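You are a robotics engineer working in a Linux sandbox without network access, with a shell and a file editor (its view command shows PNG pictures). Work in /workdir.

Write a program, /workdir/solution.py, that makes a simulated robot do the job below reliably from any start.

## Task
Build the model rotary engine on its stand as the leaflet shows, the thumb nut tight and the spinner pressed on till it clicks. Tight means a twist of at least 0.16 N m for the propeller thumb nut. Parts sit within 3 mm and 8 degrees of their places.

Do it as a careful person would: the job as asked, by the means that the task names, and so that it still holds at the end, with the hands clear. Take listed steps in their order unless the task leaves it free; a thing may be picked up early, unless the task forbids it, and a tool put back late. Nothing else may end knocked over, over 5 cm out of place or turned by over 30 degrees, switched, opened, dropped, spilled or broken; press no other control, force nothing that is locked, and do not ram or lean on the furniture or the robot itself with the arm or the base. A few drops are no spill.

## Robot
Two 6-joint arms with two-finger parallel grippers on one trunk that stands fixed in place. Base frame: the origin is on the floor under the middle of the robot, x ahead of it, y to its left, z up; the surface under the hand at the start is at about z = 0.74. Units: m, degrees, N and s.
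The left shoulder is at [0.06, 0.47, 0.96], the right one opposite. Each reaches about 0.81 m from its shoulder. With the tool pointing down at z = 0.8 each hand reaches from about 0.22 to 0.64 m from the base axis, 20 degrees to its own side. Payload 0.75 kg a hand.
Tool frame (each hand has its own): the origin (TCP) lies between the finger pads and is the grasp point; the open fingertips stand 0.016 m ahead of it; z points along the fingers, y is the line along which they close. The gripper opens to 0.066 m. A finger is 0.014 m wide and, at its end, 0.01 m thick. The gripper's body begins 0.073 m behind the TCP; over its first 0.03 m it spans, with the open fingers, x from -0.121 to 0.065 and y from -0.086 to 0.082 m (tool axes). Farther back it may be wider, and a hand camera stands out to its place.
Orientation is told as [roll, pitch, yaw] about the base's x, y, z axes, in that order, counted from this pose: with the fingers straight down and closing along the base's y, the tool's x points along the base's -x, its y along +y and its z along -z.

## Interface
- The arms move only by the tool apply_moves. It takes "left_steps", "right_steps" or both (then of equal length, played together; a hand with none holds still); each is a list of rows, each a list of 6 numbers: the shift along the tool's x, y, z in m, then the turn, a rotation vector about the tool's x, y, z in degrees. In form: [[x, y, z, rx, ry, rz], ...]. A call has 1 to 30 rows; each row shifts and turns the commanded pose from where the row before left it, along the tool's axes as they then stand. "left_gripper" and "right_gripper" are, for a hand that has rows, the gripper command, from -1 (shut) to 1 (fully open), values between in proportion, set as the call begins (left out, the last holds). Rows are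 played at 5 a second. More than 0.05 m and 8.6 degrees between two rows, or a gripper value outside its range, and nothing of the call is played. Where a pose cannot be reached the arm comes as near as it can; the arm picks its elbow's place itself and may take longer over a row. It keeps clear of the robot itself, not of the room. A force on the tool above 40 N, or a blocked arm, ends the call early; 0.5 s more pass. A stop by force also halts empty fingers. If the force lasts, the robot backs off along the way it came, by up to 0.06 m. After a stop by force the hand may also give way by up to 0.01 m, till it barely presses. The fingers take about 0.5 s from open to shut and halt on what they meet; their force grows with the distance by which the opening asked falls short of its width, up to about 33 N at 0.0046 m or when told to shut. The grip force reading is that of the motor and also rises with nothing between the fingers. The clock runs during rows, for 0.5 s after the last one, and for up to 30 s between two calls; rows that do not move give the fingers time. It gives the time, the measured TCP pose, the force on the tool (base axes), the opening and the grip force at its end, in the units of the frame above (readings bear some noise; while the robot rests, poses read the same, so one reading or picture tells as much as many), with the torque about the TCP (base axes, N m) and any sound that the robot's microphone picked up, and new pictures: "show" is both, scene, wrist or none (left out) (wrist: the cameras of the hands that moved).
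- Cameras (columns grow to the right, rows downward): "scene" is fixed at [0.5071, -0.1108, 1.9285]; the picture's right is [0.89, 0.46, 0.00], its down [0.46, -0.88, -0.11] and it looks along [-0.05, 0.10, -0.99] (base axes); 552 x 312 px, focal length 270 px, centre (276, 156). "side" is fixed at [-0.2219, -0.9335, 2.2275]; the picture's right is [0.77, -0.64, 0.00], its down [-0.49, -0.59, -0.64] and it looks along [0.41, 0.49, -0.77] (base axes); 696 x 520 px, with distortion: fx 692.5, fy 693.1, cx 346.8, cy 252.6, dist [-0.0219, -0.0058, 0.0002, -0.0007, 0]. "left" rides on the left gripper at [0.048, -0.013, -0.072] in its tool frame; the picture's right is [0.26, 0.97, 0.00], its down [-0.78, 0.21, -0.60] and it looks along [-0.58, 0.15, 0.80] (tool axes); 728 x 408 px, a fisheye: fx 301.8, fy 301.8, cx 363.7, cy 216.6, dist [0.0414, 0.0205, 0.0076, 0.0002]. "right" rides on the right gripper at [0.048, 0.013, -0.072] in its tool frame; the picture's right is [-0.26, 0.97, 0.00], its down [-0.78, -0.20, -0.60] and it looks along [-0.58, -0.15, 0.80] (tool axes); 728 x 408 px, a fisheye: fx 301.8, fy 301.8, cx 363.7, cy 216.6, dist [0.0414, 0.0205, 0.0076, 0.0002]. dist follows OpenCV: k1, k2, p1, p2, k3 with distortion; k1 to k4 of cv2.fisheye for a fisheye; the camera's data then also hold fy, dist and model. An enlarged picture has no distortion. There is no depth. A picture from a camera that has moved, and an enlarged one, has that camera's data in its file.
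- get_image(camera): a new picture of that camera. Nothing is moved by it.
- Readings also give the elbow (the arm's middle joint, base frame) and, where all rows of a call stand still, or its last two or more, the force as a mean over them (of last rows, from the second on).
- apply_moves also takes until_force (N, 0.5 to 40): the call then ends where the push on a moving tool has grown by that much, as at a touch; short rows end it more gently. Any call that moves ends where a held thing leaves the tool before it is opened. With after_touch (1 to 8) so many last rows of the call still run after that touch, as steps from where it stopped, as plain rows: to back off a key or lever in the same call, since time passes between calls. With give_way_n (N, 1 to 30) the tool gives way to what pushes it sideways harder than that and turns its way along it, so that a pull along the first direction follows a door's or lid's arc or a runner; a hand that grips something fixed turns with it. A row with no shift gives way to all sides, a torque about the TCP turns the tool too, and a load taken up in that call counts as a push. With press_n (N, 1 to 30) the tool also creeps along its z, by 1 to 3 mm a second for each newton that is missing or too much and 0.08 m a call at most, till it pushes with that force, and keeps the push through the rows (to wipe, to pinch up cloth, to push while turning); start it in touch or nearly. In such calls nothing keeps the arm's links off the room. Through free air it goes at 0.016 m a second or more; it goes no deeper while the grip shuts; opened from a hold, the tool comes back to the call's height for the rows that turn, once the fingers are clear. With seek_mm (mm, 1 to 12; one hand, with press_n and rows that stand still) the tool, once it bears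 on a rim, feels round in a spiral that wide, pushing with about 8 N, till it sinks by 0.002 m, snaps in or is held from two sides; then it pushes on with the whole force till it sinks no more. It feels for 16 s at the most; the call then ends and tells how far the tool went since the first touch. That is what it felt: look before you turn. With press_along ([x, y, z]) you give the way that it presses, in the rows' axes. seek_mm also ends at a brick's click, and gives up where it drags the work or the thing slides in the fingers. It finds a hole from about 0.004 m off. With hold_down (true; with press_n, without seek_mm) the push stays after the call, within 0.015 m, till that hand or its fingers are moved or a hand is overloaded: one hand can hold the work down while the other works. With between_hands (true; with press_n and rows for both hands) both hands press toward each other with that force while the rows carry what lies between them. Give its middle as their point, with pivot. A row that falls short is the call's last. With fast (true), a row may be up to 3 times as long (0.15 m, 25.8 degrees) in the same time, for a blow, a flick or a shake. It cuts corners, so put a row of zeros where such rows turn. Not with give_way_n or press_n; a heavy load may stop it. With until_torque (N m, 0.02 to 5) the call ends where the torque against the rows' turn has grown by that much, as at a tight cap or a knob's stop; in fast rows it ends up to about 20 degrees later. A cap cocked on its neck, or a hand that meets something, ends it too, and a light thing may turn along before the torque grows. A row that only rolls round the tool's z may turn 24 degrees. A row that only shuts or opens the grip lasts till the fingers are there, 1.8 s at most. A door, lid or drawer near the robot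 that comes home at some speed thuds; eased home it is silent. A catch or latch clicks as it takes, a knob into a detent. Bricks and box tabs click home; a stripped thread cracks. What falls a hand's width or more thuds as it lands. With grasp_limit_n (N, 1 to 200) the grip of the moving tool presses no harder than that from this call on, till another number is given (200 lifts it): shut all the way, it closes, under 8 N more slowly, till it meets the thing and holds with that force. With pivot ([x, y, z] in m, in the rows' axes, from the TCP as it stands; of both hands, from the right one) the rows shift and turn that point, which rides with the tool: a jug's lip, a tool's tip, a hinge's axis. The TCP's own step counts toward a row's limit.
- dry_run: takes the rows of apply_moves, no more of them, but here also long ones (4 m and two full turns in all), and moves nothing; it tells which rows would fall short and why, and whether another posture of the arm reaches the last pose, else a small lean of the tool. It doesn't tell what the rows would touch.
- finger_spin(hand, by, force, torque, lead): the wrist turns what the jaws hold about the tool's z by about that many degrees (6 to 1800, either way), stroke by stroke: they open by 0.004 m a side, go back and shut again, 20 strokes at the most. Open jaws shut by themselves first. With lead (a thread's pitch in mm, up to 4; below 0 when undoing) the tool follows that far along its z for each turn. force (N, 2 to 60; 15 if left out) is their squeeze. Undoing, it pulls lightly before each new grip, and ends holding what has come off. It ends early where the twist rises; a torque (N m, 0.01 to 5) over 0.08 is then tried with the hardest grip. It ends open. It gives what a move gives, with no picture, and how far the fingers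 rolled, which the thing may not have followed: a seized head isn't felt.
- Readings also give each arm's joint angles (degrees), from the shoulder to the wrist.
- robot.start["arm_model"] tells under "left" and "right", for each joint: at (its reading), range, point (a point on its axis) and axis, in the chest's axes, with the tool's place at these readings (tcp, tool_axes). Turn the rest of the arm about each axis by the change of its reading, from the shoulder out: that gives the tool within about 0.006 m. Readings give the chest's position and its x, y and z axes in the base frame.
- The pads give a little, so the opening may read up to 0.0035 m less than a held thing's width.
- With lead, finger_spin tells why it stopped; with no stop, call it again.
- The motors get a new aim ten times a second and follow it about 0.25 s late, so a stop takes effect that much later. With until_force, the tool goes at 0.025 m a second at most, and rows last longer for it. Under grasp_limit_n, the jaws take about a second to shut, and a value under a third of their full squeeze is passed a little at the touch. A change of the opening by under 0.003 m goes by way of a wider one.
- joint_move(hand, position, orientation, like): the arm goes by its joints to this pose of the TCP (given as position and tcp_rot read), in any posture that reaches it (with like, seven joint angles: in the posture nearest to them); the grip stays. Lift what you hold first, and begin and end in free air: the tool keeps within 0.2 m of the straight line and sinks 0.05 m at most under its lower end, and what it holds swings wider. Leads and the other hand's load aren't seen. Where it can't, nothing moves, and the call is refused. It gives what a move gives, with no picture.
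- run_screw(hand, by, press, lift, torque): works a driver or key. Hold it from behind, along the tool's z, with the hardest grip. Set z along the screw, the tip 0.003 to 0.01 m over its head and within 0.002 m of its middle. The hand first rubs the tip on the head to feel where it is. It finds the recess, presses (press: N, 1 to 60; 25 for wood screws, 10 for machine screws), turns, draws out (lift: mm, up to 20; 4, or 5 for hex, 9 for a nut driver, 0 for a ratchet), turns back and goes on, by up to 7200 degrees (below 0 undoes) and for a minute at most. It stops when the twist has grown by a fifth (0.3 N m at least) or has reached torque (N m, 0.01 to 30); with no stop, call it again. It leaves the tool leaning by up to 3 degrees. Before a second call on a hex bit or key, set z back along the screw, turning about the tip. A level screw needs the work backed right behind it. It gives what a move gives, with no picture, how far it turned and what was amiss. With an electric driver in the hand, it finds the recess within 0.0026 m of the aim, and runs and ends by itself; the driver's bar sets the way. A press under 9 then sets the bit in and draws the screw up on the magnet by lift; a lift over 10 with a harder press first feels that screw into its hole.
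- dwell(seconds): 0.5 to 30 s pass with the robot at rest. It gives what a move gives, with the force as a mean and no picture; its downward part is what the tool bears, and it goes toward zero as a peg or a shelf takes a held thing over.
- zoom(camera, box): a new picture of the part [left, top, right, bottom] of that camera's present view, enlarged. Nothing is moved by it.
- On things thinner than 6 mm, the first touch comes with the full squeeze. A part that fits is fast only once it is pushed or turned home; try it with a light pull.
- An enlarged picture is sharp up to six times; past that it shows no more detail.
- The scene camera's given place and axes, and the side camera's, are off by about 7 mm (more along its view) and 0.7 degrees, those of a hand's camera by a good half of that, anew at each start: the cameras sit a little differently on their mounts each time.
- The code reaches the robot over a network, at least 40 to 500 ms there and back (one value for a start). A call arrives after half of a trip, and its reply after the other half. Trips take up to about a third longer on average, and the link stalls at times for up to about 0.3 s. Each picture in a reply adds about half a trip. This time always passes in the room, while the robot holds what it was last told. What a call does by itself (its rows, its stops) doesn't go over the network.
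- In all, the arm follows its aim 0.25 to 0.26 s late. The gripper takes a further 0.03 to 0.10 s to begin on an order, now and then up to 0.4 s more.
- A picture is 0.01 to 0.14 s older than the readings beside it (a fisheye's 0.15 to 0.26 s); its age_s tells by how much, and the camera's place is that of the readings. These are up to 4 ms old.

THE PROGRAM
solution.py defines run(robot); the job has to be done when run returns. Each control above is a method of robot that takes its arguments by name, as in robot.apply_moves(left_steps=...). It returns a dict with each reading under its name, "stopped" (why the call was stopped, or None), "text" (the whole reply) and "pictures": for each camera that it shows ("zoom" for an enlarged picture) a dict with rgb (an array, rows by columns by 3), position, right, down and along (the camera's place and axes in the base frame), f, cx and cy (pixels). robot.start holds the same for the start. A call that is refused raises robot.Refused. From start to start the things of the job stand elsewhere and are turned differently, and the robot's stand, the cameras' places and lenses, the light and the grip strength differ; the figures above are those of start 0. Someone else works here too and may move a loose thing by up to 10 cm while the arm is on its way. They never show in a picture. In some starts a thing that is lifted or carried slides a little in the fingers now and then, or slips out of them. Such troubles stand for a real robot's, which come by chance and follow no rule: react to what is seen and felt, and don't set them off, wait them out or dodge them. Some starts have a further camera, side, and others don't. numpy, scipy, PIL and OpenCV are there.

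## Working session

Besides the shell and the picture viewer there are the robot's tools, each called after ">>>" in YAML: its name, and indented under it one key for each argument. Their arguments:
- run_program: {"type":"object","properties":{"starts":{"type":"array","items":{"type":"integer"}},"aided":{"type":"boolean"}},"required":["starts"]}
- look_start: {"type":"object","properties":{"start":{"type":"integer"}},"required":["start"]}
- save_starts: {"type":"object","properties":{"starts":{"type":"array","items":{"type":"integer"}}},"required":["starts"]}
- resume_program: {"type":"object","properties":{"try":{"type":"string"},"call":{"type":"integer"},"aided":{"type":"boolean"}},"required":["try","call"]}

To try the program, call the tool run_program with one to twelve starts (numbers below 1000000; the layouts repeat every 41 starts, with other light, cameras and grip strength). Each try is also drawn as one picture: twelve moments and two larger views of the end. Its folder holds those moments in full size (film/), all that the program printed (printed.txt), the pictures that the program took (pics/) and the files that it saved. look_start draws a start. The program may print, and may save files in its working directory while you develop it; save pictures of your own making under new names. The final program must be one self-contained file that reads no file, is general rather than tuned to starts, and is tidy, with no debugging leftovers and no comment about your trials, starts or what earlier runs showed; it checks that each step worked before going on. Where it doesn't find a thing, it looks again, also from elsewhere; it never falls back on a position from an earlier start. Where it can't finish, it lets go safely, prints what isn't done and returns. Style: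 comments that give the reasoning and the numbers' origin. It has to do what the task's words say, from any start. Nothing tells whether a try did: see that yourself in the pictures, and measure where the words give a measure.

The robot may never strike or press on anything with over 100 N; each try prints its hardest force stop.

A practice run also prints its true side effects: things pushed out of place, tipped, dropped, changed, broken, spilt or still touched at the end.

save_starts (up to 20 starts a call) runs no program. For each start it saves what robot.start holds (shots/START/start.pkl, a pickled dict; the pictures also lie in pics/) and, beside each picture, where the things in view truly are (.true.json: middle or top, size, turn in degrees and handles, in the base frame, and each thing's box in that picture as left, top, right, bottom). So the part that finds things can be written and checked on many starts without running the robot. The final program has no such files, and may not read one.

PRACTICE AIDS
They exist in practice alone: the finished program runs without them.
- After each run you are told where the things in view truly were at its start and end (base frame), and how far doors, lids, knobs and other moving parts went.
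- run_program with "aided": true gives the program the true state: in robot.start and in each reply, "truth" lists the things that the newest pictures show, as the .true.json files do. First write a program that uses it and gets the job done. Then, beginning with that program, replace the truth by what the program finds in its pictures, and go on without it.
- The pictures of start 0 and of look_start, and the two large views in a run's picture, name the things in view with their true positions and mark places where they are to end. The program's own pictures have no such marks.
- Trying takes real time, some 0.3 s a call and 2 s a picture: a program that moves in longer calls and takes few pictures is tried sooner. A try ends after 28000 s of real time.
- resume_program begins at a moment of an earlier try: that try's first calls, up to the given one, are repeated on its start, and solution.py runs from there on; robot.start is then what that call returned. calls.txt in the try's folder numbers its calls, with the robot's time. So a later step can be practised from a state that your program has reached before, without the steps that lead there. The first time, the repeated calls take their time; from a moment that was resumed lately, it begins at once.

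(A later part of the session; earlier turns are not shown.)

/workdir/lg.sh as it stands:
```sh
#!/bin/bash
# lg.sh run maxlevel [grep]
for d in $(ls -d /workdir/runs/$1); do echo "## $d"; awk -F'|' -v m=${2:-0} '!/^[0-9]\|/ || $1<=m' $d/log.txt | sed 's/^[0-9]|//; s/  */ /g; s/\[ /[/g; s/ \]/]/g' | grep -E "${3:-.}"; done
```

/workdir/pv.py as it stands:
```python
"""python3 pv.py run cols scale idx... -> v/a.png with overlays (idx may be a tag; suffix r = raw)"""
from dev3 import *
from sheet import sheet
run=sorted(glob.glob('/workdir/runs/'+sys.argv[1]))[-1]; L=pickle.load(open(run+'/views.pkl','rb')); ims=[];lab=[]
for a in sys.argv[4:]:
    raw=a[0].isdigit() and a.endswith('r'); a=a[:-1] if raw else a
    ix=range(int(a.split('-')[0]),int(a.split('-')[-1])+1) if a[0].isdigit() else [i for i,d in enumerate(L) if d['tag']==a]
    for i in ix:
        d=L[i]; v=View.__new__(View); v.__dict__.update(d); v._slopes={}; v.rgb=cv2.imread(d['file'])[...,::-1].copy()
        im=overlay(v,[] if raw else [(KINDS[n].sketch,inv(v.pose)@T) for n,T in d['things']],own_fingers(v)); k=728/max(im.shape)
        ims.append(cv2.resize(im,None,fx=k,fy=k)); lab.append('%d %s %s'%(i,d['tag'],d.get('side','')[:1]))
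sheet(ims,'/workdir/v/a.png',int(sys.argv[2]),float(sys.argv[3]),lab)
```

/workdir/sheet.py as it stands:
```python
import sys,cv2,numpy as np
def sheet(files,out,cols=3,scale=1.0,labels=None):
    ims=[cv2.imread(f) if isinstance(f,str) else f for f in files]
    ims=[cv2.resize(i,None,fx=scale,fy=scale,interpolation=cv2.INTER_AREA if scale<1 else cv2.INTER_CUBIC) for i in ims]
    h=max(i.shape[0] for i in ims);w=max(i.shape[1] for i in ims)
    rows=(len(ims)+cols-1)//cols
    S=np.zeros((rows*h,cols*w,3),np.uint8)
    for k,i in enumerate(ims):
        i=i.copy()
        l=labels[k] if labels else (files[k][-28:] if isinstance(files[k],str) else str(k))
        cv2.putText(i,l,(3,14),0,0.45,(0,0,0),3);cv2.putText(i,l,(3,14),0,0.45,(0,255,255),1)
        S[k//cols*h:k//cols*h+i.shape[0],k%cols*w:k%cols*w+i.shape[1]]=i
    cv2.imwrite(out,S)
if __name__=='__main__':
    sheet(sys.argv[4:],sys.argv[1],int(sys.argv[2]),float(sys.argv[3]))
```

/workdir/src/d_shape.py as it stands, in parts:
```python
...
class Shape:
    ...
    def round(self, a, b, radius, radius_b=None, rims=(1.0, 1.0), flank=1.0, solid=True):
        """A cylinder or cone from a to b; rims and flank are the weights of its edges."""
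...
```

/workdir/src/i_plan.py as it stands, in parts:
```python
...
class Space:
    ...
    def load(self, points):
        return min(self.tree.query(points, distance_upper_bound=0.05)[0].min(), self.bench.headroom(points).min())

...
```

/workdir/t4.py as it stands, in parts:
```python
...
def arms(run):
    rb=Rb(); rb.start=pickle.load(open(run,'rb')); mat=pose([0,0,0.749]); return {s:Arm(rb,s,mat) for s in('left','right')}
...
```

```bash
cd /workdir && ./lg.sh 017* 2 | grep -v pic | cut -c1-170 | head -90; python3 pv.py 017* 4 0.5 before grip down placed
```

```text
## /workdir/runs/017_start0
51|82 inspect mounting ring [612.3 277.97 0.91] z [-0. -0. 1.] merit 0.88
51|82 choose mounting ring left cost 1.1 checks 120 tool z [-0. -0.64 -0.77] x [0. 0.77 -0.64] q [39.53 47.95 76.46 43.53 26.22 -65.1] drop 0
54|91 zoom again [0.53 -0.73 0.06 -0.08 0.07 0.01]
57|93 zoom again [0.69 -0.44 0.03 -0.09 0.03 0.05]
60|95 zoom again [0.53 -0.52 -0.05 -0.06 0.03 0.03]
60|95 before [0.06 0.04 -0.43 -0.05 0.1 -0.] share 0.82
63|98 sink [-0.25 0.18 14.22 0.13 -0.06 0.41] 
64|99 sink [-0.1 0.05 6.39 0.03 -0.3 0.33] 
65|100 sink [0.43 0.24 2.48 0.04 -0.58 0.39] 
66|101 sink [0.8 0.05 0.79 0.05 -0.61 0.63] 
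67|102 sink [0.39 0.05 -0.3 0.05 -0.49 0.62] 
67|102 at grasp [0.39 0.05 -0.3 0.05 -0.49 0.62]
68|103 shut 50.6 33.0 [0.34 -0.45 -0.56 -0.25 -0.66 0.54]
71|106 zoom again [0.72 -0.74 -0.1 -0.1 0.02 0.01]
74|108 zoom again [0.78 -0.66 0.3 -0.08 -0.03 -0.03]
77|110 grip [-0.26 -0.02 0.59 -0.33 -0.35 0.2] share 0.78 opening 50.6
77|110 choose mounting ring left cost 0.2 checks 1 tool z [0.01 -0.64 -0.77] x [-0. 0.77 -0.64] q [37.67 50.26 71.72 44.84 34.66 -74.19] drop 0
82|122 zoom again [0.62 0.1 -0.49 -0.04 0.01 -0.02]
85|124 zoom again [0.6 0.09 -0.57 -0.06 0.04 -0.02]
88|126 zoom again [0.81 0.04 -0.52 -0.07 0.02 -0.03]
91|128 zoom again [1. -0.55 0.28 -0.08 -0.04 0.05]
94|130 zoom again [0.94 -0.61 0.23 -0.07 -0.05 0.02]
97|132 zoom again [0.56 -0.44 -0.25 -0.03 -0.01 0.01]
97|132 view right [0.13 -0.07 -0. -0.03 -0.03 0.01] share 0.84
97|132 view left [-0.36 -0.33 -0.67 0.02 0.01 0.39] share 0.60
97|132 relate [0.37 1.1 1.23 0.04 -0.1 -0.01] shares [0.84 0.6 0.71 0.79 0.71 0.79]
106|140 zoom again [0.54 0.1 -0.56 -0.05 0.06 -0.01]
109|142 zoom again [0.53 0.11 -0.57 -0.05 0.06 -0.01]
112|144 zoom again [0.54 0.23 -0.56 -0.03 0.05 -0.]
115|146 zoom again [0.94 -0.65 0.24 -0.12 -0. 0.03]
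118|148 zoom again [0.7 -0.42 0.25 -0.08 0.01 -0.01]
121|150 zoom again [0.78 -0.53 0.31 -0.07 -0.02 0.05]
121|150 view right [-0.21 0.04 -0.29 -0.03 -0.04 0.12] share 0.63
121|150 view left [-0.17 -0.52 -0.45 0.03 -0.03 -0.] share 0.53
121|150 relate [0.36 1.24 0.25 2.01 2.36 -0.03] shares [0.63 0.53 0.11 0.42 0.12 0.31]
126|156 over [0.26 0.21 4.47 -0.44 -0.55 -0.03]
127|157 sink [0.59 -0.02 125.4 -1.21 -1.47 0.08] 
128|157 sink [1.03 -0.73 122.36 -1.9 -2.24 0.09] 
129|158 sink [1.28 -1.1 119.39 -1.93 -2.22 0.17] 
130|159 sink [0.46 -1.1 115.64 -1.88 -2.18 -0.2] 
131|160 sink [0.88 -1.24 112.46 -1.97 -2.22 -0.16] 
132|161 sink [0.9 -0.77 109.74 -2.01 -2.23 0.15] 
133|162 sink [0.62 -0.33 105.26 -1.77 -1.89 0.18] 
134|163 sink [0.27 -0.68 102.1 -1.71 -1.79 -0.1] 
135|164 sink [1.28 -0.8 99.52 -2.03 -2.25 0.03] 
136|164 sink [0.94 -0.66 96.05 -2.04 -2.23 0.09] 
137|165 sink [1.47 -0.9 93.15 -2.1 -2.27 0.17] 
138|166 sink [0.7 -0.65 90.47 -2.06 -2.29 0.08] 
139|167 sink [0.22 -0.3 85.09 -1.8 -1.92 0.07] 
140|168 sink [0.42 -0.24 80.49 -1.63 -1.68 0.15] 
141|169 sink [1.78 -1.28 77.65 -2.11 -2.31 0.19] 
142|170 sink [0.65 -1.17 73.81 -2.09 -2.21 -0.09] 
143|170 sink [0.44 -0.26 69.11 -1.85 -1.83 -0.06] 
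144|171 sink [1.25 -1.02 68.67 -2.18 -1.89 0.1] 
145|172 sink [2.42 -1.96 68.5 -2.66 -2.49 0.12] 
145|172 left 68.5
148|174 zoom again [0.58 -0.02 -0.55 -0.02 0.06 0.]
151|176 zoom again [0.58 -0.02 -0.56 -0.03 0.07 0.]
154|178 zoom again [0.67 -0.02 -0.58 -0.02 0.07 0.01]
159|183 zoom again [0.85 -0.11 -0.51 -0.03 0.06 -0.02]
162|185 zoom again [0.85 -0.12 -0.52 -0.03 0.06 -0.02]
165|187 zoom again [0.85 -0.12 -0.53 -0.03 0.06 -0.02]
165|187 == checkpoint mounting 165 cpu 10
168|194 zoom again [0.48 -0.8 0.14 0. -0.06 -0.04]
171|196 zoom again [0.39 -0.78 0.16 -0.04 -0.06 -0.02]
174|198 zoom again [0.31 -0.76 0.16 -0.04 -0.04 -0.03]
177|202 inspect intake pipe ring [573.11 424.11 0.94] z [0. -0. 1.] merit 0.61
177|202 choose intake pipe ring left cost 0.7 checks 41 tool z [-0.5 0.29 -0.82] x [0.71 -0.41 -0.57] q [42.43 45.54 74.95 20.6 26.49 -33.54] drop 0
180|213 zoom again [0.55 -0.42 0.26 -0.06 -0.02 0.]
183|215 zoom again [0.56 -0.5 0.2 -0.1 0.01 0.03]
187|218 zoom again [0.95 -0.3 0.29 -0.1 -0.01 0.06]
187|218 before [0.38 0.13 -0.31 -0.03 -0.04 -0.07] share 0.85
189|220 sink [-0.45 0.14 19.99 0. 0.1 0.25] 
190|221 sink [0.41 0.05 12.68 0.01 0.02 0.63] 
191|222 sink [-0.13 -0.06 4.97 -0.05 0.11 0.63] 
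192|223 sink [-0.26 -0.05 1.56 -0.06 0.09 0.64] 
193|224 sink [0.2 -0.05 0.67 -0.01 -0.05 0.64] 
193|224 at grasp [0.2 -0.05 0.67 -0.01 -0.05 0.64]
194|225 shut 45.6 32.5 [0.04 -0.24 -0.04 -0.18 -0.24 0.58]
198|229 zoom again [0.64 -0.53 0.32 -0.06 -0. -0.01]
201|231 zoom again [1.02 -0.5 -0.03 -0.04 -0. 0.01]
204|233 zoom again [0.83 -0.52 -0.05 -0.05 -0.01 -0.]
204|233 grip [2.92 -1.79 -3.63 -2.35 1.09 0.19] share 0.27 opening 45.6
204|233 choose intake pipe ring left cost 0.1 checks 1 tool z [-0.5 0.32 -0.81] x [0.7 -0.4 -0.59] q [41.54 46.62 73.7 25.92 27.09 -38.4] drop 0
209|243 zoom again [0.49 0.37 -0.46 -0.03 0.08 0.01]
212|245 zoom again [0.49 0.37 -0.46 -0.03 0.08 0.02]
215|247 zoom again [0.49 0.37 -0.46 -0.03 0.08 0.02]
218|249 zoom again [0.68 -0.64 0.1 -0.04 -0.02 -0.01]
221|251 zoom again [0.83 -0.4 0.15 -0.04 -0.03 -0.02]
```

View /workdir/v/a.png

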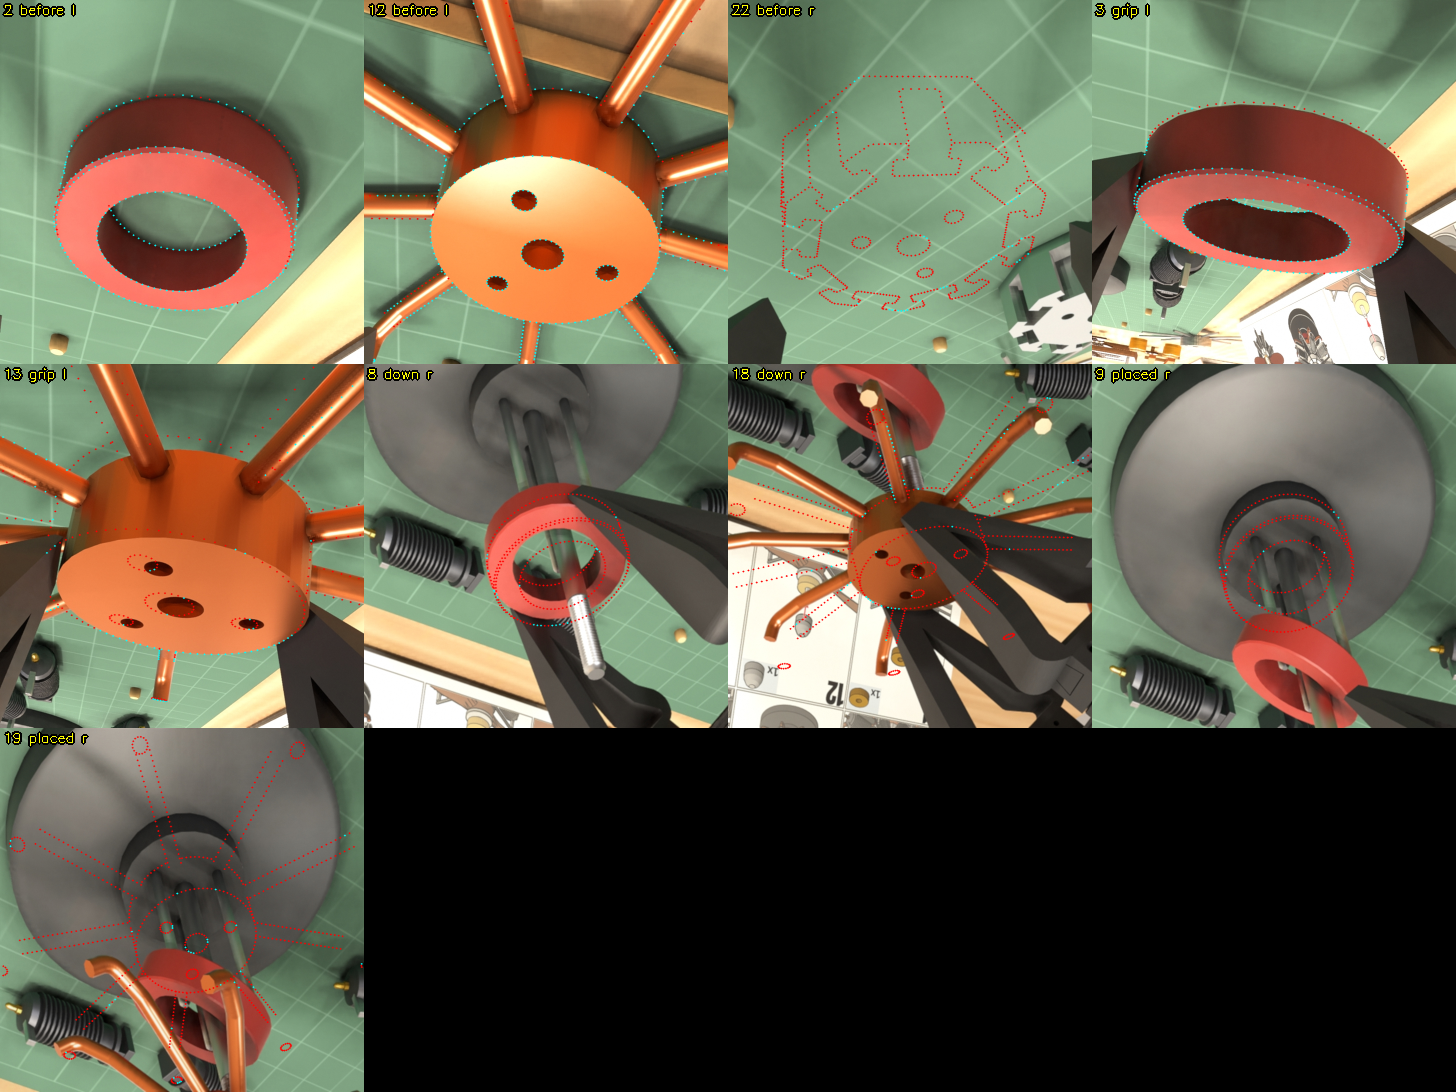

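```bash
cd /workdir && python3 pv.py 017* 4 0.5 4-7 14-17; python3 - <<'E'
from t4 import *
for s in (0,1,2,3,4):
    A=arms('shots/%d/start.pkl'%s); print([ (a.seat[:3,3]/MM).round(2) for a in A.values()])
st=pickle.load(open('shots/0/start.pkl','rb')); print(st['arm_model']['left']); print({k:v for k,v in st['pictures']['left'].items() if k!='rgb'},st['left_position'])
E
./lg.sh 017* 1 | grep -v -e pic -e again | cut -c1-170 | sed -n 20,40p
```

```text
[array([ 47.95, -12.84, -72.97]), array([ 47.84,  13.06, -72.9 ])]
[array([ 49.34, -12.16, -73.58]), array([ 48.91,  12.24, -72.99])]
[array([ 48.47, -13.26, -73.21]), array([ 47.98,  12.25, -72.58])]
[array([ 47.68, -12.36, -73.16]), array([ 48.46,  13.62, -72.99])]
[array([ 47.41, -12.44, -73.41]), array([ 48.28,  13.92, -72.91])]
{'at': [59.95, 12.7, 0.0, 69.53, -0.07, 98.43, 59.87], 'range': [[-175.0, 175.0], [-104.0, 70.0], [0.0, 0.0], [2.0, 178.0], [-175.0, 175.0], [-105.0, 126.0], [-175.0, 175.0]], 'point': [[0.06, 0.47, -0.048], [0.06, 0.47, 0.0], [0.06, 0.47, 0.0], [0.1221, 0.3626, 0.2796], [0.2213, 0.1911, 0.3066], [0.271, 0.1053, 0.3201], [0.2705, 0.1064, 0.2154]], 'axis': [[0.0, 0.0, -1.0], [0.8656, 0.5007, 0.0], [0.0, 0.0, 0.0], [0.8656, 0.5007, 0.0], [-0.4961, 0.8577, -0.1351], [0.8655, 0.5009, 0.0012], [0.0047, -0.0106, 0.9999]], 'slides': [False, False, False, False, False, False, False], 'tcp': [0.2701, 0.1074, 0.1204], 'tool_axes': [[-1.0, 0.0004, 0.0039], [0.0004, 0.9999, 0.0106], [-0.0039, 0.0106, -0.9999]]}
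{'position': array([0.22, 0.09, 1.15]), 'right': array([-0.26,  0.97,  0.01]), 'down': array([0.78, 0.2 , 0.6 ]), 'along': array([ 0.57,  0.16, -0.8 ]), 'f': 301.8, 'cx': 363.7, 'cy': 216.6, 'fy': 301.8, 'dist': array([0.04, 0.02, 0.01, 0.  ]), 'model': 'fisheye', 'age_s': 0.238} [0.2702, 0.1073, 1.0804]
187|218 before [0.38 0.13 -0.31 -0.03 -0.04 -0.07] share 0.85
193|224 at grasp [0.2 -0.05 0.67 -0.01 -0.05 0.64]
194|225 shut 45.6 32.5 [0.04 -0.24 -0.04 -0.18 -0.24 0.58]
204|233 grip [2.92 -1.79 -3.63 -2.35 1.09 0.19] share 0.27 opening 45.6
204|233 choose intake pipe ring left cost 0.1 checks 1 tool z [-0.5 0.32 -0.81] x [0.7 -0.4 -0.59] q [41.54 46.62 73.7 25.92 27.09 -38.4] drop 0
224|253 view right [0.03 -0.05 -0.03 -0.02 -0.02 -0.01] share 0.31
224|253 view left [-0.12 -0.27 -0.53 0.03 -0.01 0.34] share 0.49
224|253 relate [1.18 0.2 0.21 -1.02 0.4 -0.18] shares [0.31 0.49 0.11 0.4 0.12 0.39]
243|266 view right [-0.3 0.31 0. -0.02 -0.02 0.02] share 0.00
243|266 view left [0.01 -0.33 -0.76 0.03 -0.01 0.38] share 0.56
243|266 relate [0.4 -0.3 -0.13 -0.57 -0.38 0.04] shares [0. 0.56 0.13 0.52 0.13 0.38]
247|271 over [-0.05 -0.25 2.34 -0.42 0.1 -0.27]
249|273 left 114.4
269|288 == checkpoint intake 269 cpu 19
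275|296 inspect crankcase [470.14 -247.8 -0.29] z [-0. -0. 1.] merit 0.88
275|296 choose crankcase right cost 0.7 checks 2 tool z [-0.25 -0.43 -0.87] x [0.43 0.75 -0.5] q [50.97 50.75 59.57 -12.89 42.01 30.02] drop 0
278|303 before [-0.09 0.06 -0.23 -0.1 0.27 0.55] share 0.05
278|303 Traceback (most recent call last):
 File "/workdir/dev3.py", line 41, in run
 try: f(robot)
 ~^^^^^^^
```

View /workdir/v/a.png

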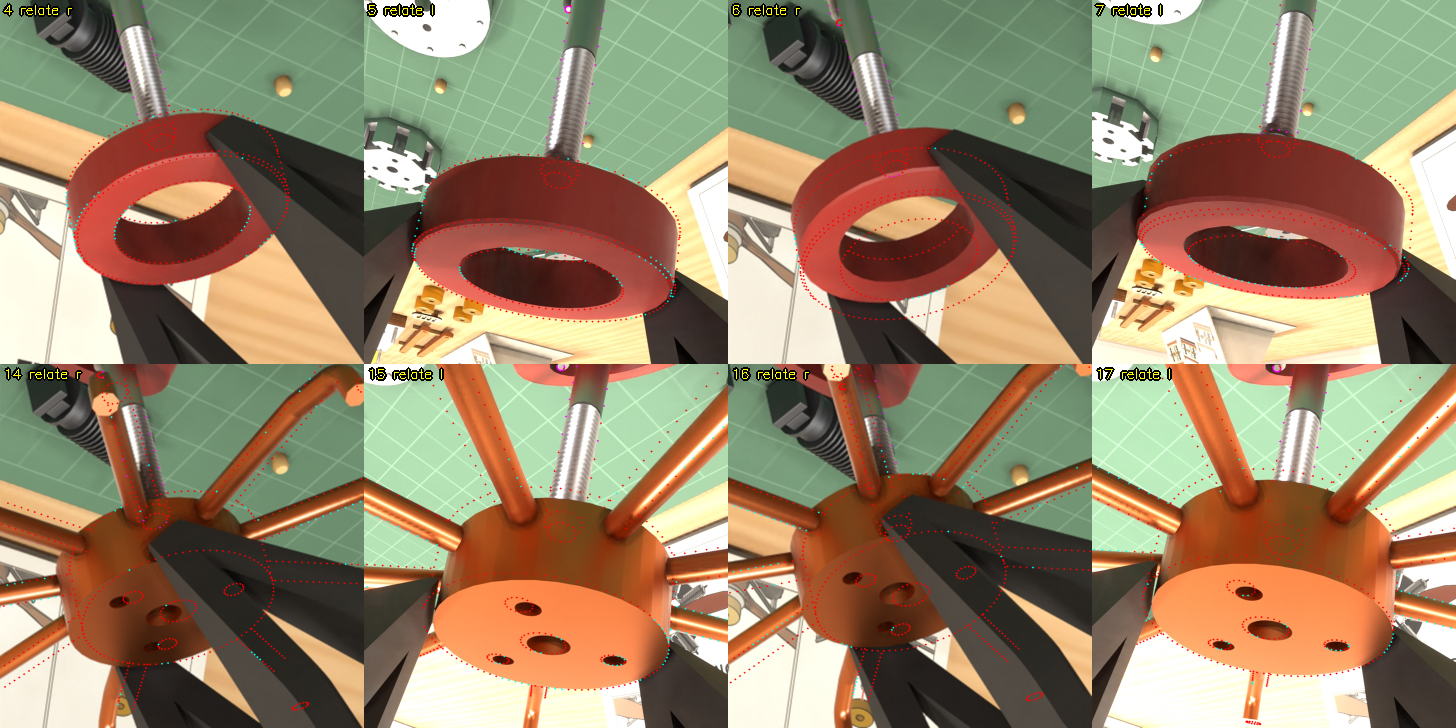

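```bash
cd /workdir && ls && wc -l src/*.py && cat solution.py && cat dev3.py
```

```text
__pycache__
an1.pkl
an1.py
an2.py
an3.py
an4.py
an5.py
data.py
dev.py
dev2.py
dev3.py
dimfit.py
lg.sh
m1.py
m2.py
m3.py
m4.py
m5.py
m6.py
m7.py
mvfit.py
pics
pv.py
runs
sheet.py
shots
side3.npy
solution.py
src
start0
stats.py
t1.py
t10.py
t11.py
t12.py
t13.py
t2.py
t3.py
t4.py
t5.py
t6.py
t7.py
t8.py
t9.py
v
  105 src/a_geom.py
  130 src/b_grid.py
  415 src/c_arm.py
  237 src/d_shape.py
  202 src/e_parts.py
   31 src/f_survey.py
  311 src/g_find.py
  100 src/h_bench.py
  175 src/i_plan.py
  218 src/j_hands.py
   40 src/k_build.py
 1964 total
import sys; sys.path.insert(0,'/workdir')
from dev3 import *
@guarded
def run(robot):
    job=begin(robot,Builder,'/workdir/runs/016_start0/ck_survey.pkl')
    for k in (RING,INTAKE,CRANKCASE):
        job.fit_disc(k); save(job,k.name.split()[0])
"""dev harness: logging, overlays, checkpoints"""
import sys,os,pickle,time,traceback,glob; sys.path.insert(0,'/workdir/src'); sys.path.insert(0,'/workdir')
from dev2 import *
import a_geom
exec('from %s import *'%sorted(glob.glob('/workdir/src/?_*.py'))[-1].split('/')[-1][:-3])
KINDS={k.name:k for k in KIT}
def _kind(n): return KINDS[n]
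Kind.__reduce__=lambda self:(_kind,(self.name,))
class Proxy:
    def __init__(s,r,n=0): s._r=r; s.n=n; s.Refused=r.Refused; s.start=r.start; s.clock=0; s.last=None
    def __getattr__(s,k):
        f=getattr(s._r,k)
        def g(**a):
            s.n+=1; o=f(**a); s.clock=o.get('clock',s.clock); s.last=o
            if k in('apply_moves','joint_move','dwell','finger_spin'):
                snd=[l for l in o['text'].split('\n') if 'sound' in l.lower() or 'heard' in l.lower()]
                if snd or o.get('stopped'): _log('    !!',snd,o.get('stopped') or '')
            return o
        return g
ST={}
def _log(*a,level=0):
    r=ST.get('robot'); P('%d|%d|%d'%(level,r.n if r else 0,r.clock if r else 0),*a)
def _show(tag,v,*things):
    d=View.__new__(View); d.__dict__.update({k:x for k,x in v.__dict__.items() if k not in('fingers',)})
    keep(d,tag,things=[(t.kind.name,t.pose.copy()) for t in things],call=ST['robot'].n); _log('  pic',len(LOG)-1,tag,level=2)
def save(job,name):
    r=job.robot; job.robot=None
    for a in job.arms: a.robot=None
    pickle.dump((job,r.n),open('ck_%s.pkl'%name,'wb')); job.robot=r
    for a in job.arms: a.robot=r
    _log('== checkpoint',name,r.n,'cpu %.0f'%time.process_time())
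def begin(robot,cls,ck=None):
    HOOKS['log']=_log; HOOKS['show']=_show
    if ck:
        job,n=pickle.load(open(ck,'rb')); job.__class__=cls; r=Proxy(robot,n); job.robot=r
        for a in job.arms: a.robot=r
    else: r=Proxy(robot); job=cls(r)
    ST['robot']=r; return job
def guarded(f):
    def run(robot):
        try: f(robot)
        except Exception: _log(traceback.format_exc()); print(traceback.format_exc()[-300:])
    return run
```

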